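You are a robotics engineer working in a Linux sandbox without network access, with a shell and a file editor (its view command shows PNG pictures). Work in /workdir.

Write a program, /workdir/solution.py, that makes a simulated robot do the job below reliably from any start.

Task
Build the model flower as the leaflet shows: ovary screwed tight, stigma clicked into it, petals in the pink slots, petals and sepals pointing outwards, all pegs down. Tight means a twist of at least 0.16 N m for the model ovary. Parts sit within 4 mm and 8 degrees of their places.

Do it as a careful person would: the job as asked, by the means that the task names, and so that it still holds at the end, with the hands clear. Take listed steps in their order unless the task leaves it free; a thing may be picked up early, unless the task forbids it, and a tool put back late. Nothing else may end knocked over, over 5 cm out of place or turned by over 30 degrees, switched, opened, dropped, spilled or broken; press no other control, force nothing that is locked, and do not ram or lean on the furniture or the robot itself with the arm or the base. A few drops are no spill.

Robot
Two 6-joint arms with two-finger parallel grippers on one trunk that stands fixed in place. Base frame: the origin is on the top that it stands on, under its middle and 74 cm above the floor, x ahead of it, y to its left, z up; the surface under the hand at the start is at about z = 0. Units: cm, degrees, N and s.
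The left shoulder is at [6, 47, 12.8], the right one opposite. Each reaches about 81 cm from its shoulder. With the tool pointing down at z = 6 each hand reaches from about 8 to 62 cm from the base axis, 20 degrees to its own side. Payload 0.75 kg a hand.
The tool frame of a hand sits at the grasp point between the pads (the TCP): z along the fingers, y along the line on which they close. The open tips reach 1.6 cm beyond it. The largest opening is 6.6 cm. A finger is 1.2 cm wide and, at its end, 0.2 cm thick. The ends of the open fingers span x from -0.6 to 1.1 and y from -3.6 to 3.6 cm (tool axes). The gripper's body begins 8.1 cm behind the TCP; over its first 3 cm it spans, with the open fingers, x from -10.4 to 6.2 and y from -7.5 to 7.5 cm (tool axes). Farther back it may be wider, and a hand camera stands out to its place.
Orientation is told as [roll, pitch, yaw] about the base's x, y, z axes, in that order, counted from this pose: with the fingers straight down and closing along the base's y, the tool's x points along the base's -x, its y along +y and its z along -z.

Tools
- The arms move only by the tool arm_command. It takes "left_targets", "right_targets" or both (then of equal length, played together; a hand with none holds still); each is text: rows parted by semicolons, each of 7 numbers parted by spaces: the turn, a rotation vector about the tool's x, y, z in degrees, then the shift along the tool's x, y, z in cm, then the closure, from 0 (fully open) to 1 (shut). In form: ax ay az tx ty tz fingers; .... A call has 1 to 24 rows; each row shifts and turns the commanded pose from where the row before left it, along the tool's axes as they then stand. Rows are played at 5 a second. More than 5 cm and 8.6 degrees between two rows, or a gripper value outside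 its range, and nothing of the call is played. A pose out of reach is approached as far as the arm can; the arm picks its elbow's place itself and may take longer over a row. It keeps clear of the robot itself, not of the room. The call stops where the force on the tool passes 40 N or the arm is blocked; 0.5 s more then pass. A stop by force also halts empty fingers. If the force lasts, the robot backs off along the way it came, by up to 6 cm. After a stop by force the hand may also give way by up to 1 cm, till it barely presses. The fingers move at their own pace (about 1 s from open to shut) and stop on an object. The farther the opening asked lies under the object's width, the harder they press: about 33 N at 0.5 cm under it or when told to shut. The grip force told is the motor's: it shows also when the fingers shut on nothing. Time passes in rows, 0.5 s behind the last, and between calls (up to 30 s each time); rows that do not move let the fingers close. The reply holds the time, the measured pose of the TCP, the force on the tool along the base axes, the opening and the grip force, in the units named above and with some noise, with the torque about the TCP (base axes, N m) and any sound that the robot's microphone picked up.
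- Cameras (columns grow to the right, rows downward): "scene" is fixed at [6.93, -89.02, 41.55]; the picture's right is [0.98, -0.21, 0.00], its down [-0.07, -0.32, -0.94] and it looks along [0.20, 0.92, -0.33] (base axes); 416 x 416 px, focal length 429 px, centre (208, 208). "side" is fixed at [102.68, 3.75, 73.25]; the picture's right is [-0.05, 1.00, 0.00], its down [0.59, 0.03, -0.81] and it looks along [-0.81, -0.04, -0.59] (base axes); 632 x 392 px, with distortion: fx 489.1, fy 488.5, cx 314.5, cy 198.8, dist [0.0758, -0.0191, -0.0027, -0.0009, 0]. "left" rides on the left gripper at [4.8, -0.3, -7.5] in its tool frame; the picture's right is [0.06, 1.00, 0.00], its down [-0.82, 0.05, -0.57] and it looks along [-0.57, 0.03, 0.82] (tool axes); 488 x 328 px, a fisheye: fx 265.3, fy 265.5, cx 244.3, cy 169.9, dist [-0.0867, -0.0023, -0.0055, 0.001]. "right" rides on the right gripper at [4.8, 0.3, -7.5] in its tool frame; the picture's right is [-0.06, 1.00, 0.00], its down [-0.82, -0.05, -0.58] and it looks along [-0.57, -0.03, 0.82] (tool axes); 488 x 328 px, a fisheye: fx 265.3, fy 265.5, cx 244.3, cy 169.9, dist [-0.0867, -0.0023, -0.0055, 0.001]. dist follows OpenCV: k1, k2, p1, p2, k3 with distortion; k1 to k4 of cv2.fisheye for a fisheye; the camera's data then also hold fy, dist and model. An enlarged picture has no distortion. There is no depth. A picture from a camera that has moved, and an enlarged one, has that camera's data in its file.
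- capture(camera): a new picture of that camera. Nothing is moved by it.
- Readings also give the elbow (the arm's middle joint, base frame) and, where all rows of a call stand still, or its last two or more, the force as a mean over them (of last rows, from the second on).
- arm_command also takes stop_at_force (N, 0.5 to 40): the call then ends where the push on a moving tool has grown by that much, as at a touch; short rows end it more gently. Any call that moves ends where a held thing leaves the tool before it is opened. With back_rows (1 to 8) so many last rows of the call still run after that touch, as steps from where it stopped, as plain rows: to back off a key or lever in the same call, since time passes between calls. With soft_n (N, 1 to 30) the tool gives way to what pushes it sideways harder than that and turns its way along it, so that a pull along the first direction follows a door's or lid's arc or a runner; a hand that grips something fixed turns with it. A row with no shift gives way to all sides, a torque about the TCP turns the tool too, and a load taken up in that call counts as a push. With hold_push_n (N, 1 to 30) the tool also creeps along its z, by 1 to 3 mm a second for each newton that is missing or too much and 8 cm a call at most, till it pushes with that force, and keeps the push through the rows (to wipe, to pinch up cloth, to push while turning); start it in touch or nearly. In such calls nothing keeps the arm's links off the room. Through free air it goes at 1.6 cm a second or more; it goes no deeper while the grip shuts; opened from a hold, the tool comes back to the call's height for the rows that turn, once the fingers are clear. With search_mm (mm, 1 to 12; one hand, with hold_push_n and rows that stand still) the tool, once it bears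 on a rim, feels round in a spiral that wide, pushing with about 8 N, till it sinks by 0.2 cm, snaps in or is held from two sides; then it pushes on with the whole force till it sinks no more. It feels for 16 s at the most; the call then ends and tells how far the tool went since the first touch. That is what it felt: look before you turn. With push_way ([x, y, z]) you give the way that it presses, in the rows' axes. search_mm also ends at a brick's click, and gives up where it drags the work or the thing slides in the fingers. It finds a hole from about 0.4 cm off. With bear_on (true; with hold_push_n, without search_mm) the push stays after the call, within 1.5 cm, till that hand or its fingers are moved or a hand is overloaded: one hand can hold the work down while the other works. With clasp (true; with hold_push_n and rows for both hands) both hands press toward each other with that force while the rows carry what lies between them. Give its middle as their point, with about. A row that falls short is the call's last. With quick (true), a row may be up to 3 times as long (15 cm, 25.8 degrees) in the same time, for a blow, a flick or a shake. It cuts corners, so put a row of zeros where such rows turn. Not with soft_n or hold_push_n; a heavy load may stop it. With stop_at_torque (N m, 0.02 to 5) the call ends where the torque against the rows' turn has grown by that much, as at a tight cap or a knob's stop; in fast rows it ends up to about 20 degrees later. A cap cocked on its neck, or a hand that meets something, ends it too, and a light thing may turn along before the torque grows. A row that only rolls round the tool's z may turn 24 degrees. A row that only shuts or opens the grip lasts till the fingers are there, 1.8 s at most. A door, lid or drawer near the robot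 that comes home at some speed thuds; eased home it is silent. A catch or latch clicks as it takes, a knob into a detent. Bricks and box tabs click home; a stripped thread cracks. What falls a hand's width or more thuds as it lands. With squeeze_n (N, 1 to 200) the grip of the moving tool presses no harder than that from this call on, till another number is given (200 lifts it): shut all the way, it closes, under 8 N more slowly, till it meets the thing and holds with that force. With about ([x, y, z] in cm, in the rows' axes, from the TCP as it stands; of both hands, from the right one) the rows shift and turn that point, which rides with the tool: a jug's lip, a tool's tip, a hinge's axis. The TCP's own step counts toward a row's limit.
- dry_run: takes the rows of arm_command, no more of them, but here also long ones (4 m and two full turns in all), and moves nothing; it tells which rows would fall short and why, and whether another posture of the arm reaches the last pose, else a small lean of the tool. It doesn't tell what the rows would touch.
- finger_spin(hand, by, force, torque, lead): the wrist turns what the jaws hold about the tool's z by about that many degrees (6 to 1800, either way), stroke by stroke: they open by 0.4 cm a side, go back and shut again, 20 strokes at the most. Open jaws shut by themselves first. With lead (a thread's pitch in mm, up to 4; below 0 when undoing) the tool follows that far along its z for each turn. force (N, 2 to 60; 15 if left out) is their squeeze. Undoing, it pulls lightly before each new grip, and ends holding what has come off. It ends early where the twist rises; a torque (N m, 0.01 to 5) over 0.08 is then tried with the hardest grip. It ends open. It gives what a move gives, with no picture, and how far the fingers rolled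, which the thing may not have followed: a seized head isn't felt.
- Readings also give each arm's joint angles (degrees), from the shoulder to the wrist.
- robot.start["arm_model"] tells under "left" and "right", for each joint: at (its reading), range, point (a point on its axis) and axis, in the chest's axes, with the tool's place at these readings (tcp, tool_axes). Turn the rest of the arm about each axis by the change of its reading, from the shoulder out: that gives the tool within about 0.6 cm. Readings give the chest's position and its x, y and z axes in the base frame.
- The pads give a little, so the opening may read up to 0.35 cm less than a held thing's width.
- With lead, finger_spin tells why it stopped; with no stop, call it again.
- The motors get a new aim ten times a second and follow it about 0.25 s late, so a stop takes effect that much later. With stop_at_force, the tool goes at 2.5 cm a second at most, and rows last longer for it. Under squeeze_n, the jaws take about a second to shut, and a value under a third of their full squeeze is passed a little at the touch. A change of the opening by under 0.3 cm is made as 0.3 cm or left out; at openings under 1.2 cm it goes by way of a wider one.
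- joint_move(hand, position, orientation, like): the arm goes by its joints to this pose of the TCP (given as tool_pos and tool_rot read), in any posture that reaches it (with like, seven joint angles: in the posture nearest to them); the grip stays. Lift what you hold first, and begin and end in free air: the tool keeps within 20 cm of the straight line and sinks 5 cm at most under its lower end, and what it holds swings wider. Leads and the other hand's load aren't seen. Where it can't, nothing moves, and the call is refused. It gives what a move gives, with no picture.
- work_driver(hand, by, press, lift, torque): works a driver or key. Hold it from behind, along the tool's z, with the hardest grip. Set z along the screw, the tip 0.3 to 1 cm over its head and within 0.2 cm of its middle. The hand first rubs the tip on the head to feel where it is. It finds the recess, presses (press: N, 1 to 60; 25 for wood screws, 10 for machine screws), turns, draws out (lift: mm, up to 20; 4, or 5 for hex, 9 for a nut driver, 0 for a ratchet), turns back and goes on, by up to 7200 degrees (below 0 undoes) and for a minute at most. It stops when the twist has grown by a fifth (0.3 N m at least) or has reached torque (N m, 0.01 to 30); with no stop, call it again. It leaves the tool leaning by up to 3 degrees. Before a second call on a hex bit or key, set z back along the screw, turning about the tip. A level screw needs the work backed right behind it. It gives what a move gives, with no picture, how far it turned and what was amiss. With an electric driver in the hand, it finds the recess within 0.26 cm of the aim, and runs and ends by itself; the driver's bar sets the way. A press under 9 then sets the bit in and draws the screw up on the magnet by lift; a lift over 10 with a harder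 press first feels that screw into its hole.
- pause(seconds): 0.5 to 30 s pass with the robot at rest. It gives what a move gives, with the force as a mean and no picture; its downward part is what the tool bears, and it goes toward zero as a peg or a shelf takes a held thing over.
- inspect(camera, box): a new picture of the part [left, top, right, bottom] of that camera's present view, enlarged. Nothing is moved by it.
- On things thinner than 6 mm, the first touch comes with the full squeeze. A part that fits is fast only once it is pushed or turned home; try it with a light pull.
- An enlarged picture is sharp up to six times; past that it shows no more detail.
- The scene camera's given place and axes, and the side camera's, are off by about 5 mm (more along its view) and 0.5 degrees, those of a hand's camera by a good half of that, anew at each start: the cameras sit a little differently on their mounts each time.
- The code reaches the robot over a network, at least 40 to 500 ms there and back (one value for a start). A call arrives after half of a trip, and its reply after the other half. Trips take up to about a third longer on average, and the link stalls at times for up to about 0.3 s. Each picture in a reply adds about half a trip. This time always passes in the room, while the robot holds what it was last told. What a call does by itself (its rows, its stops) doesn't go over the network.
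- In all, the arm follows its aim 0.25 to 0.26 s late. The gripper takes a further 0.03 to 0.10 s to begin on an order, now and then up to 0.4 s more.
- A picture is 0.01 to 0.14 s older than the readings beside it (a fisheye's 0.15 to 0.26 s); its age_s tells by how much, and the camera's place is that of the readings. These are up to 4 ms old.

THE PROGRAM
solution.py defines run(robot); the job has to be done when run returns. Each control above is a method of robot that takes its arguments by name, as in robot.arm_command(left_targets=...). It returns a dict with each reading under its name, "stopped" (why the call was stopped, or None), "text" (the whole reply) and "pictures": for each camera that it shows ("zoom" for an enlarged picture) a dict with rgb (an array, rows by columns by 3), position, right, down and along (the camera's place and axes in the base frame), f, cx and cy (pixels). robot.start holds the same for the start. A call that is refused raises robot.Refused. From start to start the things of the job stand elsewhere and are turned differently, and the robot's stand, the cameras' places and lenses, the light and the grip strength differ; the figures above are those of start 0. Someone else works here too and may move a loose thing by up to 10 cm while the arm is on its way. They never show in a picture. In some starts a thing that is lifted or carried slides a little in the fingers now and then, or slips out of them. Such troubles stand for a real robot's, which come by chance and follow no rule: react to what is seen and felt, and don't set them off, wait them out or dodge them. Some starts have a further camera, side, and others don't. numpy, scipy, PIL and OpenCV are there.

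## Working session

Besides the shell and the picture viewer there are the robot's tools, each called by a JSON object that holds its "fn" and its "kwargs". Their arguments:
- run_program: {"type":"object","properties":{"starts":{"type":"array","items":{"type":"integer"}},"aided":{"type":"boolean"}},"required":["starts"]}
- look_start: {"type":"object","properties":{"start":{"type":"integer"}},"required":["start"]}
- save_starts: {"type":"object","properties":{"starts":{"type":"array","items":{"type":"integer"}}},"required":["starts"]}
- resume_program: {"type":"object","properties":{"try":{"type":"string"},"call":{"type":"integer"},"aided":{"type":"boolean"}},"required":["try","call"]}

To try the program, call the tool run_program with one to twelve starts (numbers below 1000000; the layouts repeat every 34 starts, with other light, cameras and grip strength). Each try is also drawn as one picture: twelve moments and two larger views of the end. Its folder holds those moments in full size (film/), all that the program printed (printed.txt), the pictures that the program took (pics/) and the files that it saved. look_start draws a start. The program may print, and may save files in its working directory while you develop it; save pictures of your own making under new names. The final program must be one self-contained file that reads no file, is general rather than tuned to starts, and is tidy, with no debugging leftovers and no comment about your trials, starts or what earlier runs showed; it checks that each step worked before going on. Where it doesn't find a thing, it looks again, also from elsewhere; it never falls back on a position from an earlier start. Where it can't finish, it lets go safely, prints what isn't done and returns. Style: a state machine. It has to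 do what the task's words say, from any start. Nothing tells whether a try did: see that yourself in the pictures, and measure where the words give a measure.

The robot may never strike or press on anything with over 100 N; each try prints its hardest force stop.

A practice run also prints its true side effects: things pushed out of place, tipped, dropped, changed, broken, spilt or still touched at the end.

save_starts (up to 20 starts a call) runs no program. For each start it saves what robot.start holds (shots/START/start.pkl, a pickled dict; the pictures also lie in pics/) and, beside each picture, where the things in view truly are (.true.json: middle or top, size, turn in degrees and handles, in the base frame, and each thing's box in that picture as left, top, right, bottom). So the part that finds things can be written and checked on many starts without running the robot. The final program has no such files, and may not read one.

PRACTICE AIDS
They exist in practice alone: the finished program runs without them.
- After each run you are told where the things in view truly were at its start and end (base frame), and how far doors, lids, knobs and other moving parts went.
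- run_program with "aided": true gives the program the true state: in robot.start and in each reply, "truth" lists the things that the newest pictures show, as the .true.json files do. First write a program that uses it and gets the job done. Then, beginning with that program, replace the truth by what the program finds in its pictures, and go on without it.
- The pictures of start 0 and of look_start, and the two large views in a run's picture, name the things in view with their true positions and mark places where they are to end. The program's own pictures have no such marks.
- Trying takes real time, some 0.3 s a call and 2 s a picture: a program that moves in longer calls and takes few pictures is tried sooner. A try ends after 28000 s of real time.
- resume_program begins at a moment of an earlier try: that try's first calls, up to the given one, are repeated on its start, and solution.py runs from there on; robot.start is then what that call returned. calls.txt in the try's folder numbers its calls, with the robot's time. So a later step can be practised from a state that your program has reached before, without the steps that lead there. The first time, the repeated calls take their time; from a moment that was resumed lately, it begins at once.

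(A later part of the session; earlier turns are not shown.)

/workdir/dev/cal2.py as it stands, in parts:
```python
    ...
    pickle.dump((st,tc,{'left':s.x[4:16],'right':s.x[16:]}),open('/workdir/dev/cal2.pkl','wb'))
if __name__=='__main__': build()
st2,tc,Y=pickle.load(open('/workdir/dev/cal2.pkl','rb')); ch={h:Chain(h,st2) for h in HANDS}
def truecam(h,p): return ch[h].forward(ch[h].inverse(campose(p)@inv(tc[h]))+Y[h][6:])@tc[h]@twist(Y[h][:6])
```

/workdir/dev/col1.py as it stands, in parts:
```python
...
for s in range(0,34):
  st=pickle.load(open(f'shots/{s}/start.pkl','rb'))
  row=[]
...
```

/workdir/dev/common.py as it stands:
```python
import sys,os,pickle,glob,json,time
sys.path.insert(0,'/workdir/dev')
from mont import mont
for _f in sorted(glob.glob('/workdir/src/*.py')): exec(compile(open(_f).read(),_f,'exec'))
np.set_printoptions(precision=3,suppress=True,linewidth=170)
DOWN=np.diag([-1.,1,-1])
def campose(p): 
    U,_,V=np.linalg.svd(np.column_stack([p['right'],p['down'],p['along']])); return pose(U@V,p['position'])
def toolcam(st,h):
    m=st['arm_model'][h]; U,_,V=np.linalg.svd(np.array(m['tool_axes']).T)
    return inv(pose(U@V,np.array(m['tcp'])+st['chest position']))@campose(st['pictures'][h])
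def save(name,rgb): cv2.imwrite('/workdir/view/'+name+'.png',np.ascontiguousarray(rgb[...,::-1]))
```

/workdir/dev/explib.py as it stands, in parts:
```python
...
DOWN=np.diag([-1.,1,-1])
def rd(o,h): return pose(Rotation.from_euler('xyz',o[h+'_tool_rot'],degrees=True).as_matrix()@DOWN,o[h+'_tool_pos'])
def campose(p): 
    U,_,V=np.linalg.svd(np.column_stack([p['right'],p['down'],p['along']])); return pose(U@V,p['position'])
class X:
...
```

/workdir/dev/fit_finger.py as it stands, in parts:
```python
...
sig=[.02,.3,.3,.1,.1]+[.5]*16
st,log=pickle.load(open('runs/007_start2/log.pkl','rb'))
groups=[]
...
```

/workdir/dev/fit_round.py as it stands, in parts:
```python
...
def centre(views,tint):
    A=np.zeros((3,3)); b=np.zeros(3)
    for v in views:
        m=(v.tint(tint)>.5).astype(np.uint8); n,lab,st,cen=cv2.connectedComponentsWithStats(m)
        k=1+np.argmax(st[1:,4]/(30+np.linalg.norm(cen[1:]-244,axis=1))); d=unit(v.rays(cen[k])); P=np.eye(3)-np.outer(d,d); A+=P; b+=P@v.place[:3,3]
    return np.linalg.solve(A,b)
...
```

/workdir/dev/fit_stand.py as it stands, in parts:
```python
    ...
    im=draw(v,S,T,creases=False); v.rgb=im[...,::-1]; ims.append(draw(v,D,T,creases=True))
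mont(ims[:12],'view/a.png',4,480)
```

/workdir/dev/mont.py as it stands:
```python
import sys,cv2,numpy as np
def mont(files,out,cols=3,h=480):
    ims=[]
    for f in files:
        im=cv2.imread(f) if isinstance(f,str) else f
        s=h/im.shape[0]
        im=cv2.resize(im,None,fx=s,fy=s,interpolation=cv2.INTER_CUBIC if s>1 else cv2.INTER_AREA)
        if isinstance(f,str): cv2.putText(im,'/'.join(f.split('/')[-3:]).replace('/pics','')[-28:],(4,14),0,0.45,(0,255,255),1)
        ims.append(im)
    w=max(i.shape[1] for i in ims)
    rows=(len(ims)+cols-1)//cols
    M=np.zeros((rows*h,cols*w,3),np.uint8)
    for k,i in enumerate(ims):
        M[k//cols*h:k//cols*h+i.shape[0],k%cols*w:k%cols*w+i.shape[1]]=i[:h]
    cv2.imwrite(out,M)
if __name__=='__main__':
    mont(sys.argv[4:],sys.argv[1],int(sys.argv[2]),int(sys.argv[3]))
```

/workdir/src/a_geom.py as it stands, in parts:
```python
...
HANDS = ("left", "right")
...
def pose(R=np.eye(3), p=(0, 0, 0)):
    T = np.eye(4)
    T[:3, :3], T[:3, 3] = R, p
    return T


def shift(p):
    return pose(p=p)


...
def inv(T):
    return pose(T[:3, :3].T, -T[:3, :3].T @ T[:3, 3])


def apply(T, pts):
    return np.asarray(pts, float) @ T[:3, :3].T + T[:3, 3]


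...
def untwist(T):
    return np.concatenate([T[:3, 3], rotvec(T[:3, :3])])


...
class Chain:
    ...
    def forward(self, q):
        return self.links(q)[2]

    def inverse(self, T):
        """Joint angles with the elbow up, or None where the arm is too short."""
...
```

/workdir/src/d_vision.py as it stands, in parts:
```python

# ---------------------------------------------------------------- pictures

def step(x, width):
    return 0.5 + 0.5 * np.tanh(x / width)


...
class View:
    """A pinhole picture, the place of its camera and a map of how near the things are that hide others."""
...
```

```bash
cd /workdir; cat > dev/e5.py <<'E'
def run(robot):
    x=X(robot); rng=np.random.default_rng(1); L=[]
    def both(Q,tag,**kw):
        T={}
        for h in HANDS:
            rows=[];c=x.cmd[h]
            for q in Q[h]:
                t=x.ch[h].forward(q); d=untwist(inv(c)@t); c=t; rows.append(' '.join('%.5f'%v for v in [*d[3:],*d[:3],0]))
            x.cmd[h]=c; T[h+'_targets']=';'.join(rows)
        x.o=robot.arm_command(**T,**kw)
        for h in HANDS: L.append((tag,h,x.o['t'],x.ch[h].inverse(x.cmd[h]),x.ch[h].inverse(rd(x.o,h)),x.o[h+'_wrist_force']))
    for h in HANDS:
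        p=[50,25 if h=='left' else -25,20]; o=robot.joint_move(hand=h,position=p,orientation=[0,0,0]); x.cmd[h]=pose(DOWN,p)
    Q0={h:x.ch[h].inverse(x.cmd[h]) for h in HANDS}; S=np.array([.6,-1,1,.6,-.6,.6])
    def go(As,tag): both({h:[Q0[h]+S*a for a in As] for h in HANDS},tag)
    for a in np.arange(0,2.5,.15): go([a],'stair')
    for a in np.arange(2.4,-.5,-.15): go([a],'stair')
    a=-.45
    for k in range(5): go(np.linspace(a,a+1,6)[1:],'ramp5'); a+=1
    for k in range(5): go(np.linspace(a,a-1,6)[1:],'ramp5'); a-=1
    for k in range(5): go(np.linspace(a,a+1,3)[1:],'ramp2'); a+=1
    for k in range(5): go([a-1],'ramp1'); a-=1
    pickle.dump(L,open('fr.pkl','wb'))
E
cat src/a_geom.py dev/explib.py dev/e5.py > solution.py
cat > dev/fr3.py <<'E'
from common import *
import matplotlib; matplotlib.use('Agg'); import matplotlib.pyplot as plt
fig,ax=plt.subplots(6,1,figsize=(18,14))
for run in sys.argv[1:]:
    L=pickle.load(open(run+'/fr.pkl','rb'))
    for h in HANDS:
        M=[l for l in L if l[1]==h]; Q=np.array([m[4] for m in M]); A=np.array([m[3] for m in M])
        for j in range(6): ax[j].plot(Q[:,j]-A[0,j],'.-')
for j in range(6): ax[j].plot(A[:,j]-A[0,j],'k:'); ax[j].grid()
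plt.tight_layout(); plt.savefig('view/a.png')
E
python3 -c "import matplotlib"
```

```text
Traceback (most recent call last):
  File "<string>", line 1, in <module>
    import matplotlib
ModuleNotFoundError: No module named 'matplotlib'
```

{"fn": "run_program", "kwargs": {"starts": [5,7]}}

```text
start 5: the program ran to its end; ended at 58 s after 59 calls; force stops 0; side effects: none; picture: runs/010_start5/film.png
truly, at the start (base frame, cm): flower model stand middle [29.7, 0.1, 6.3], turned 29.0 degrees; model petal middle [24.8, 37.9, 2.8], turned -87.0 degrees; model sepal middle [26.7, -21.4, 2.0], turned -82.0 degrees; model stamen middle [42.0, -19.2, 4.8], turned -82.0 degrees; model petal middle [25.3, 29.3, 2.8], turned -87.0 degrees; model sepal middle [27.4, -26.3, 2.0], turned -82.0 degrees; model stamen middle [42.7, -24.1, 4.8], turned -82.0 degrees; model petal middle [25.8, 20.7, 2.8], turned -87.0 degrees; model sepal middle [28.1, -31.3, 2.0], turned -82.0 degrees; model stamen middle [43.4, -29.1, 4.8], turned -82.0 degrees; model petal middle [35.8, 38.5, 2.8], turned -87.0 degrees; model sepal middle [12.0, -29.2, 0.9], turned -152.0 degrees; model stamen middle [44.1, -34.0, 4.8], turned -82.0 degrees; model petal middle [36.3, 29.9, 2.8], turned -87.0 degrees; model sepal middle [29.5, -41.2, 2.0], turned -82.0 degrees; model stamen middle [44.8, -39.0, 4.8], turned -82.0 degrees
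truly, at the end (base frame, cm): flower model stand middle [29.7, 0.1, 6.3], turned 29.0 degrees; model petal middle [24.8, 37.9, 2.8], turned -87.0 degrees; model sepal middle [26.7, -21.4, 2.0], turned -82.0 degrees; model stamen middle [42.0, -19.2, 4.8], turned -82.0 degrees; model petal middle [25.3, 29.3, 2.8], turned -87.0 degrees; model sepal middle [27.4, -26.3, 2.0], turned -82.0 degrees; model stamen middle [42.7, -24.1, 4.8], turned -82.0 degrees; model petal middle [25.8, 20.7, 2.8], turned -87.0 degrees; model sepal middle [28.1, -31.3, 2.0], turned -82.0 degrees; model stamen middle [43.4, -29.1, 4.8], turned -82.0 degrees; model petal middle [35.8, 38.5, 2.8], turned -87.0 degrees; model sepal middle [12.0, -29.2, 0.9], turned -152.0 degrees; model stamen middle [44.1, -34.0, 4.8], turned -82.0 degrees; model petal middle [36.3, 29.9, 2.8], turned -87.0 degrees; model sepal middle [29.5, -41.2, 2.0], turned -82.0 degrees; model stamen middle [44.8, -39.0, 4.8], turned -82.0 degrees

start 7: the program ran to its end; ended at 56 s after 59 calls; force stops 0; side effects: none; picture: runs/010_start7/film.png
truly, at the start (base frame, cm): flower model stand middle [27.5, -2.7, 6.3], turned 64.0 degrees; model petal middle [25.0, 32.5, 2.8], turned -70.0 degrees; model sepal middle [26.1, -21.5, 2.0], turned -90.0 degrees; model stamen middle [41.5, -21.5, 4.8], turned -90.0 degrees; model petal middle [27.9, 24.4, 2.8], turned -70.0 degrees; model sepal middle [26.1, -26.5, 2.0], turned -90.0 degrees; model stamen middle [41.5, -26.5, 4.8], turned -90.0 degrees; model petal middle [30.8, 16.3, 2.8], turned -70.0 degrees; model sepal middle [16.4, -28.5, 0.9], turned 7.0 degrees; model stamen middle [41.5, -31.5, 4.8], turned -90.0 degrees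; model petal middle [35.4, 36.2, 2.8], turned -70.0 degrees; model sepal middle [21.1, -37.7, 1.8], turned -45.0 degrees; model stamen middle [41.5, -36.5, 4.8], turned -90.0 degrees; model petal middle [38.3, 28.1, 2.8], turned -70.0 degrees; model sepal middle [33.4, -43.4, 1.9], turned -27.0 degrees; model stamen middle [41.5, -41.5, 4.8], turned -90.0 degrees
truly, at the end (base frame, cm): flower model stand middle [27.5, -2.7, 6.3], turned 64.0 degrees; model petal middle [25.0, 32.5, 2.8], turned -70.0 degrees; model sepal middle [26.1, -21.5, 2.0], turned -90.0 degrees; model stamen middle [41.5, -21.5, 4.8], turned -90.0 degrees; model petal middle [27.9, 24.4, 2.8], turned -70.0 degrees; model sepal middle [26.1, -26.5, 2.0], turned -90.0 degrees; model stamen middle [41.5, -26.5, 4.8], turned -90.0 degrees; model petal middle [30.8, 16.3, 2.8], turned -70.0 degrees; model sepal middle [16.4, -28.5, 0.9], turned 7.0 degrees; model stamen middle [41.5, -31.5, 4.8], turned -90.0 degrees; model petal middle [35.4, 36.2, 2.8], turned -70.0 degrees; model sepal middle [21.1, -37.7, 1.8], turned -45.0 degrees; model stamen middle [41.5, -36.5, 4.8], turned -90.0 degrees; model petal middle [38.3, 28.1, 2.8], turned -70.0 degrees; model sepal middle [33.4, -43.4, 1.9], turned -27.0 degrees; model stamen middle [41.5, -41.5, 4.8], turned -90.0 degrees
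```

```bash
cd /workdir; cat > dev/plot.py <<'E'
import cv2,numpy as np
COL=[(200,0,0),(0,140,0),(0,0,220),(180,0,180),(0,140,200),(120,120,0),(0,0,0)]
def panel(series,w=1700,h=230,title=''):
    im=np.full((h,w,3),255,np.uint8); allv=np.concatenate([np.asarray(s,float) for s in series]); lo,hi=allv.min()-.05,allv.max()+.05; n=max(len(s) for s in series)
    Y=lambda v:int((hi-v)/(hi-lo)*(h-10)+5); stp=10**np.floor(np.log10((hi-lo)/2)); stp=stp/2 if (hi-lo)/stp<6 else stp
    for g in np.arange(np.ceil(lo/stp)*stp,hi,stp): cv2.line(im,(40,Y(g)),(w,Y(g)),(225,225,225)); cv2.putText(im,'%.2g'%round(g,4),(2,Y(g)+4),0,.4,(0,0,0))
    for k,s in enumerate(series):
        P=np.array([(int(45+i*(w-55)/max(1,n-1)),Y(v)) for i,v in enumerate(s)]); cv2.polylines(im,[P],False,COL[k%7],1,cv2.LINE_AA)
        for p in P: cv2.circle(im,tuple(p.tolist()),2,COL[k%7],-1)
    cv2.putText(im,title,(60,16),0,.5,(0,0,0)); return im
E
cat > dev/fr3.py <<'E'
from common import *
from plot import panel
S=[]
for run in sys.argv[1:]:
    L=pickle.load(open(run+'/fr.pkl','rb'))
    for h in HANDS:
        M=[l for l in L if l[1]==h]; Q=np.array([m[4] for m in M]); A=np.array([m[3] for m in M]); S.append(Q-A)
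cv2.imwrite('view/a.png',np.vstack([panel([s[:,j] for s in S],title='q-aim joint %d'%j) for j in range(6)]))
E
python3 dev/fr3.py runs/010_start5 runs/010_start7
```

```text
(no output)
```

View /workdir/view/a.png

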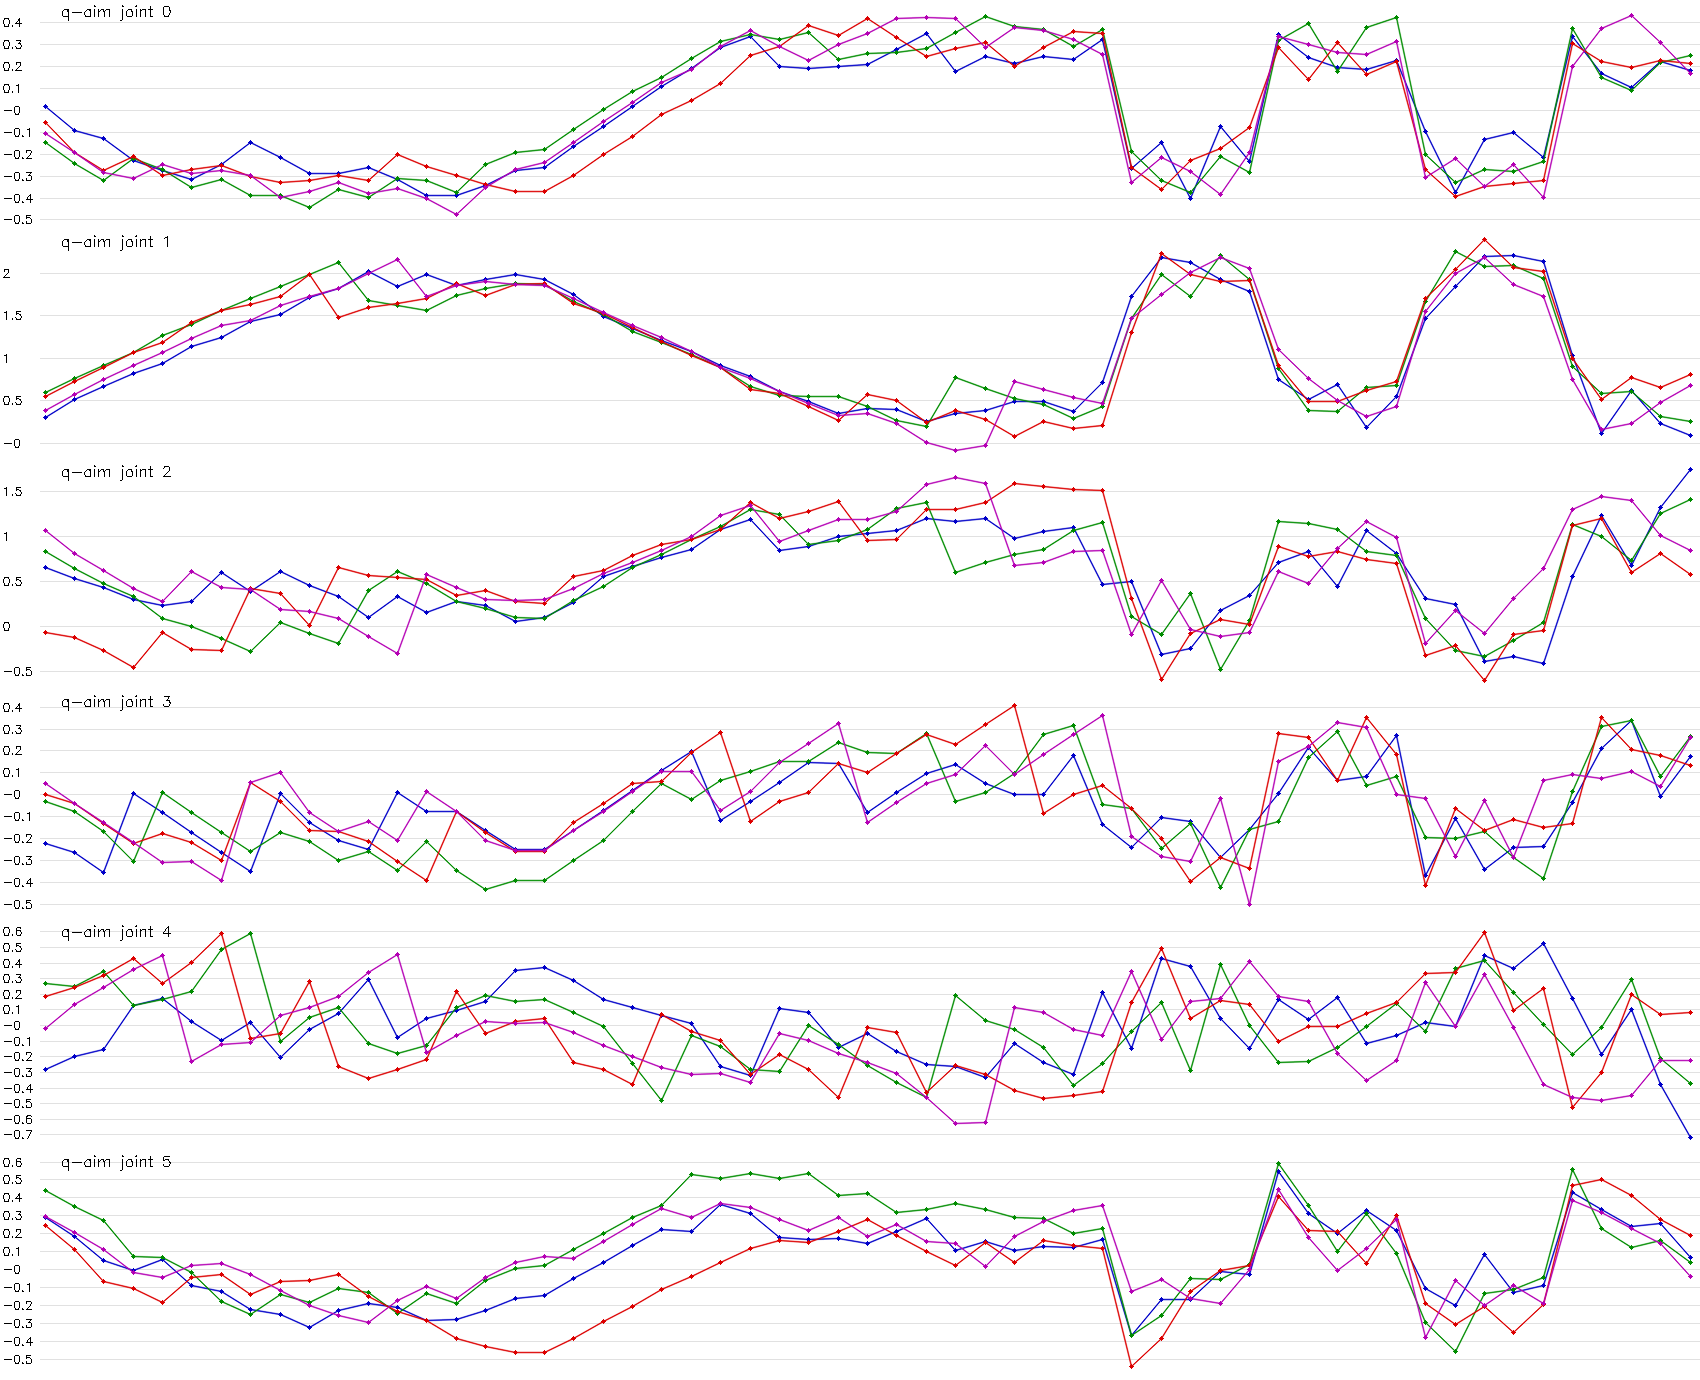

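```bash
cd /workdir
cat > dev/ortho.py <<'E'
from common import *
from cal2 import truecam
def fish(p,C,P):
    X=apply(inv(C),P); r=np.hypot(X[...,0],X[...,1])+1e-9; t=np.arctan2(r,X[...,2]); k=p['dist']
    d=t*(1+k[0]*t**2+k[1]*t**4+k[2]*t**6+k[3]*t**8)/r
    return np.stack([p['f']*d*X[...,0]+p['cx']-.5,p['fy']*d*X[...,1]+p['cy']-.5],-1),t<1.1
def ortho(p,C,z,x0,x1,y0,y1,s=12):
    xs=np.arange(x1,x0,-1/s); ys=np.arange(y1,y0,-1/s); G=np.stack([*np.meshgrid(xs,ys,indexing='ij'),np.full((len(xs),len(ys)),z)],-1)
    if 'dist' in p: u,ok=fish(p,C,G)
    else: X=apply(inv(C),G); u=X[...,:2]/X[...,2:]*p['f']+[p['cx']-.5,p['cy']-.5]; ok=X[...,2]>0
    u[~ok]=-9; im=cv2.remap(p['rgb'],u[...,0].astype('f'),u[...,1].astype('f'),cv2.INTER_LINEAR)[...,::-1].copy()
    im=cv2.convertScaleAbs(im,alpha=1.5)
    for x in range(int(x0//5*5),int(x1)+1,5):
        r=int((x1-x)*s); im[r:r+1,::4]=(0,255,255); cv2.putText(im,str(x),(0,r),0,.4,(0,255,255))
    for y in range(int(y0//5*5),int(y1)+1,5):
        c=int((y1-y)*s); im[::4,c:c+1]=(0,255,255); cv2.putText(im,str(y),(c,10),0,.4,(0,255,255))
    return im
if __name__=='__main__':
    st,log=pickle.load(open('runs/007_start2/log.pkl','rb'))
    ims=[ortho(l[4],shift([.65,0,.2])@truecam(l[1],l[4]),0.0,-6,26,-58,-26,15) for l in log if l[0]=='pic' and l[2] in('stigmaw','sepal20w')]
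    mont(ims,'view/a.png',4,480)
E
python3 dev/ortho.py; python3 dev/mont.py view/b.png 3 400 shots/{1,4,8,12,17,22}/pics/000_side.png 2>&1 | tail -1; ls shots/*/pics/000_side.png | wc -l
```

```text
34
```

View /workdir/view/a.png

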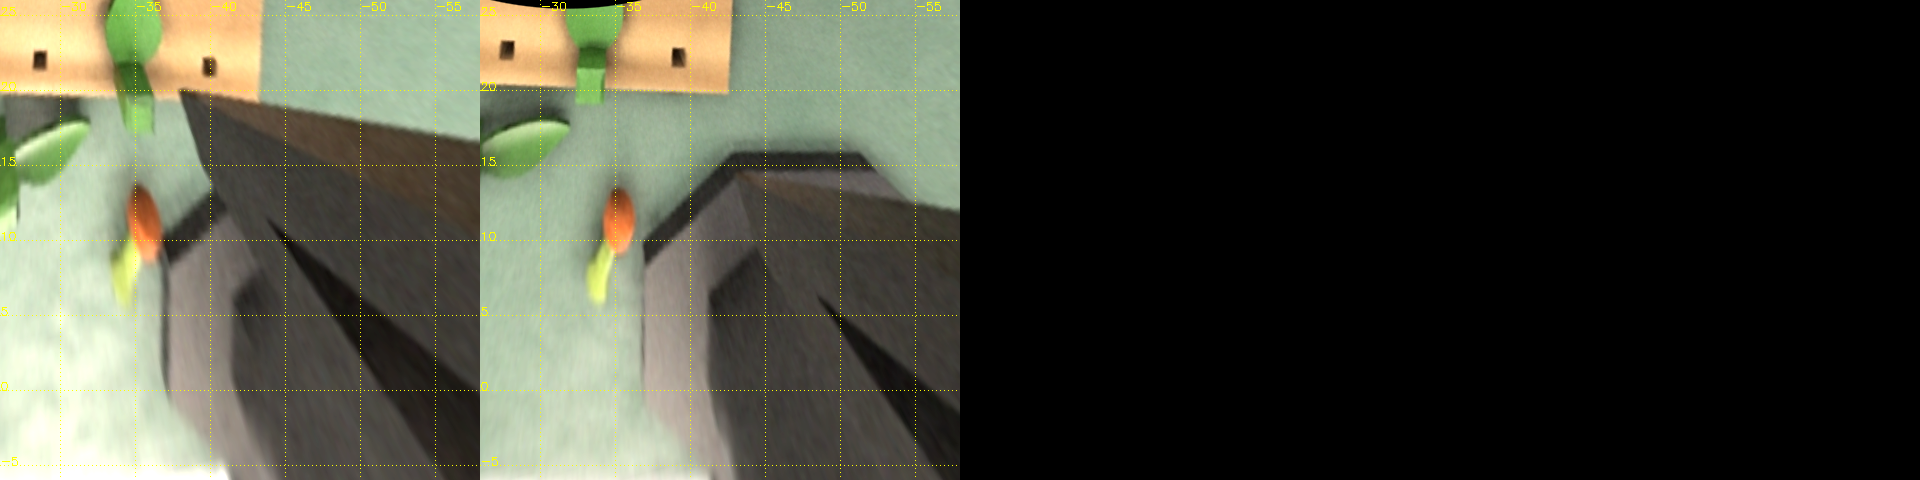

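View /workdir/view/b.png

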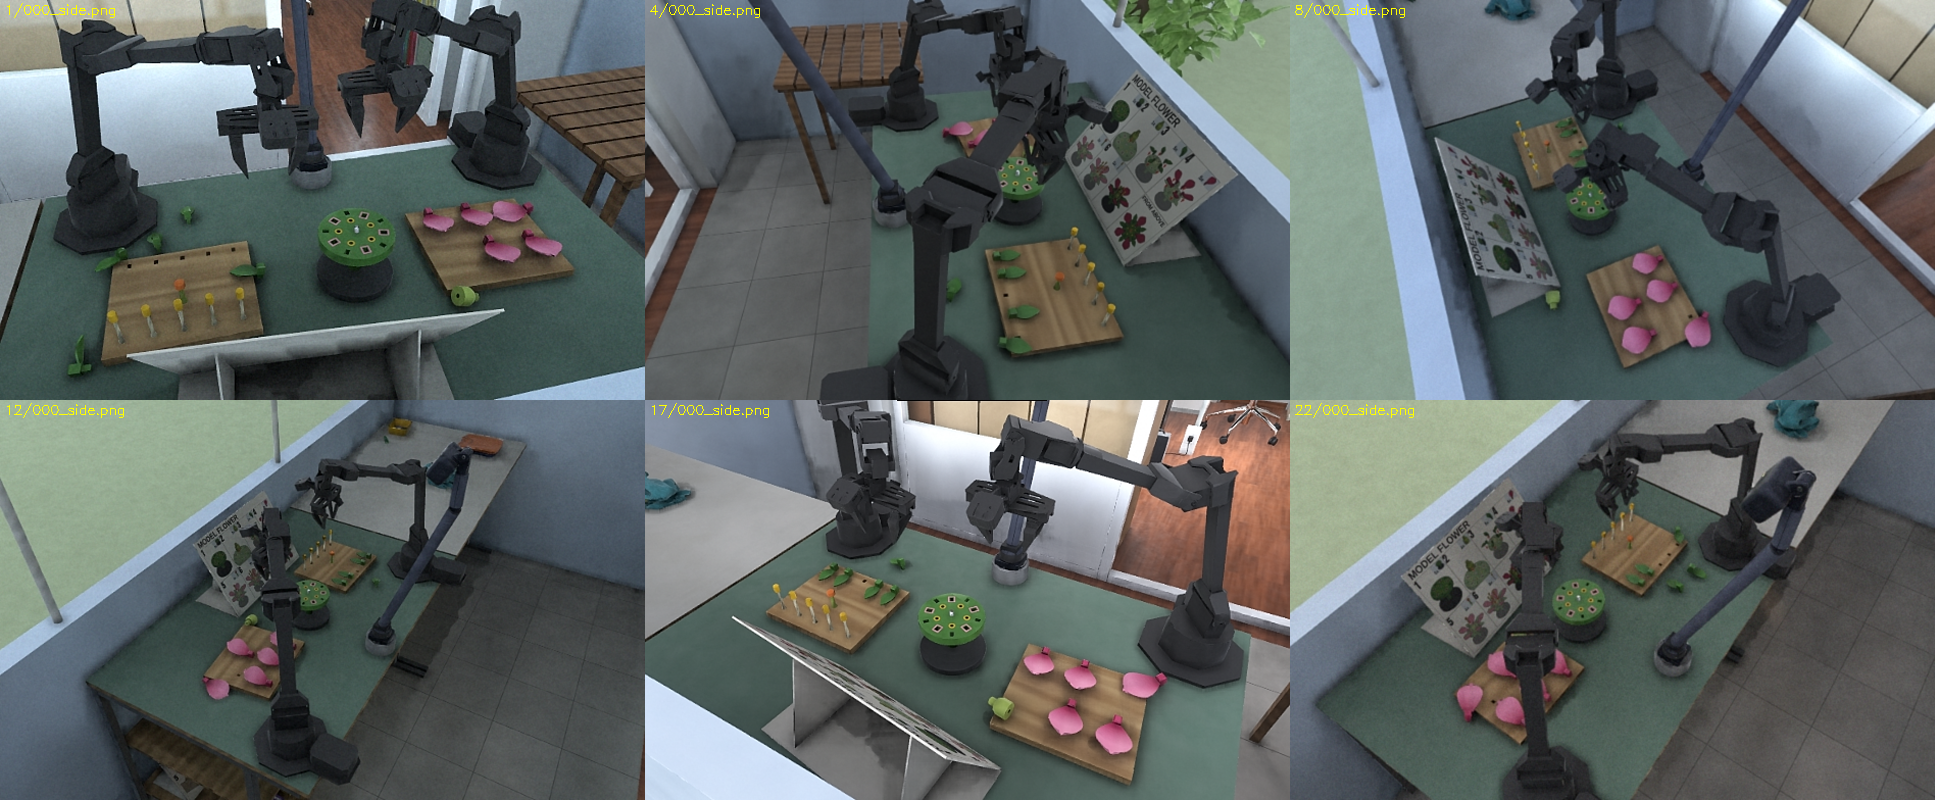

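```bash
cd /workdir; cat > dev/fit_leaf.py <<'E'
from fit import *
TINTS['paper']=lambda u,v,l: step(u+0.11,0.02)*step(0.12-u,0.03)*step(v+0.2,0.03)*step(l-45,8)
def flat(p,f=265,W=760,H=460):
    K=np.array([[p['f'],0,p['cx']-.5],[0,p['fy'],p['cy']-.5],[0,0,1]]); N=np.array([[f,0,W/2-.5],[0,f,H/2-.5],[0,0,1]])
    fn=cv2.fisheye.initUndistortRectifyMap if len(p['dist'])==4 else cv2.initUndistortRectifyMap
    m=fn(K,np.array(p['dist']),np.eye(3),N,(W,H),cv2.CV_32FC1)
    return dict(rgb=cv2.remap(p['rgb'],*m,cv2.INTER_CUBIC),f=f,cx=W/2,cy=H/2)
if __name__=='__main__':
    ims=[]
    for s in (4,17,22,1):
        st=pickle.load(open(f'shots/{s}/start.pkl','rb')); p=st['pictures']['side']; q=flat(p,p['f'],632,392); v=View(q,campose(p)); 
        im=cv2.resize(q['rgb'][...,::-1],None,fx=2,fy=2,interpolation=cv2.INTER_CUBIC)
        for g in range(0,1264,100): cv2.putText(im,str(g),(g,12),0,.4,(0,255,255)); im[::5,g]=(0,255,255)
        for g in range(0,784,100): cv2.putText(im,str(g),(0,g),0,.4,(0,255,255)); im[g,::5]=(0,255,255)
        ims.append(im)
    cv2.imwrite('view/a.png',np.vstack(ims[:2]))
E
python3 dev/fit_leaf.py
```

```text
(no output)
```

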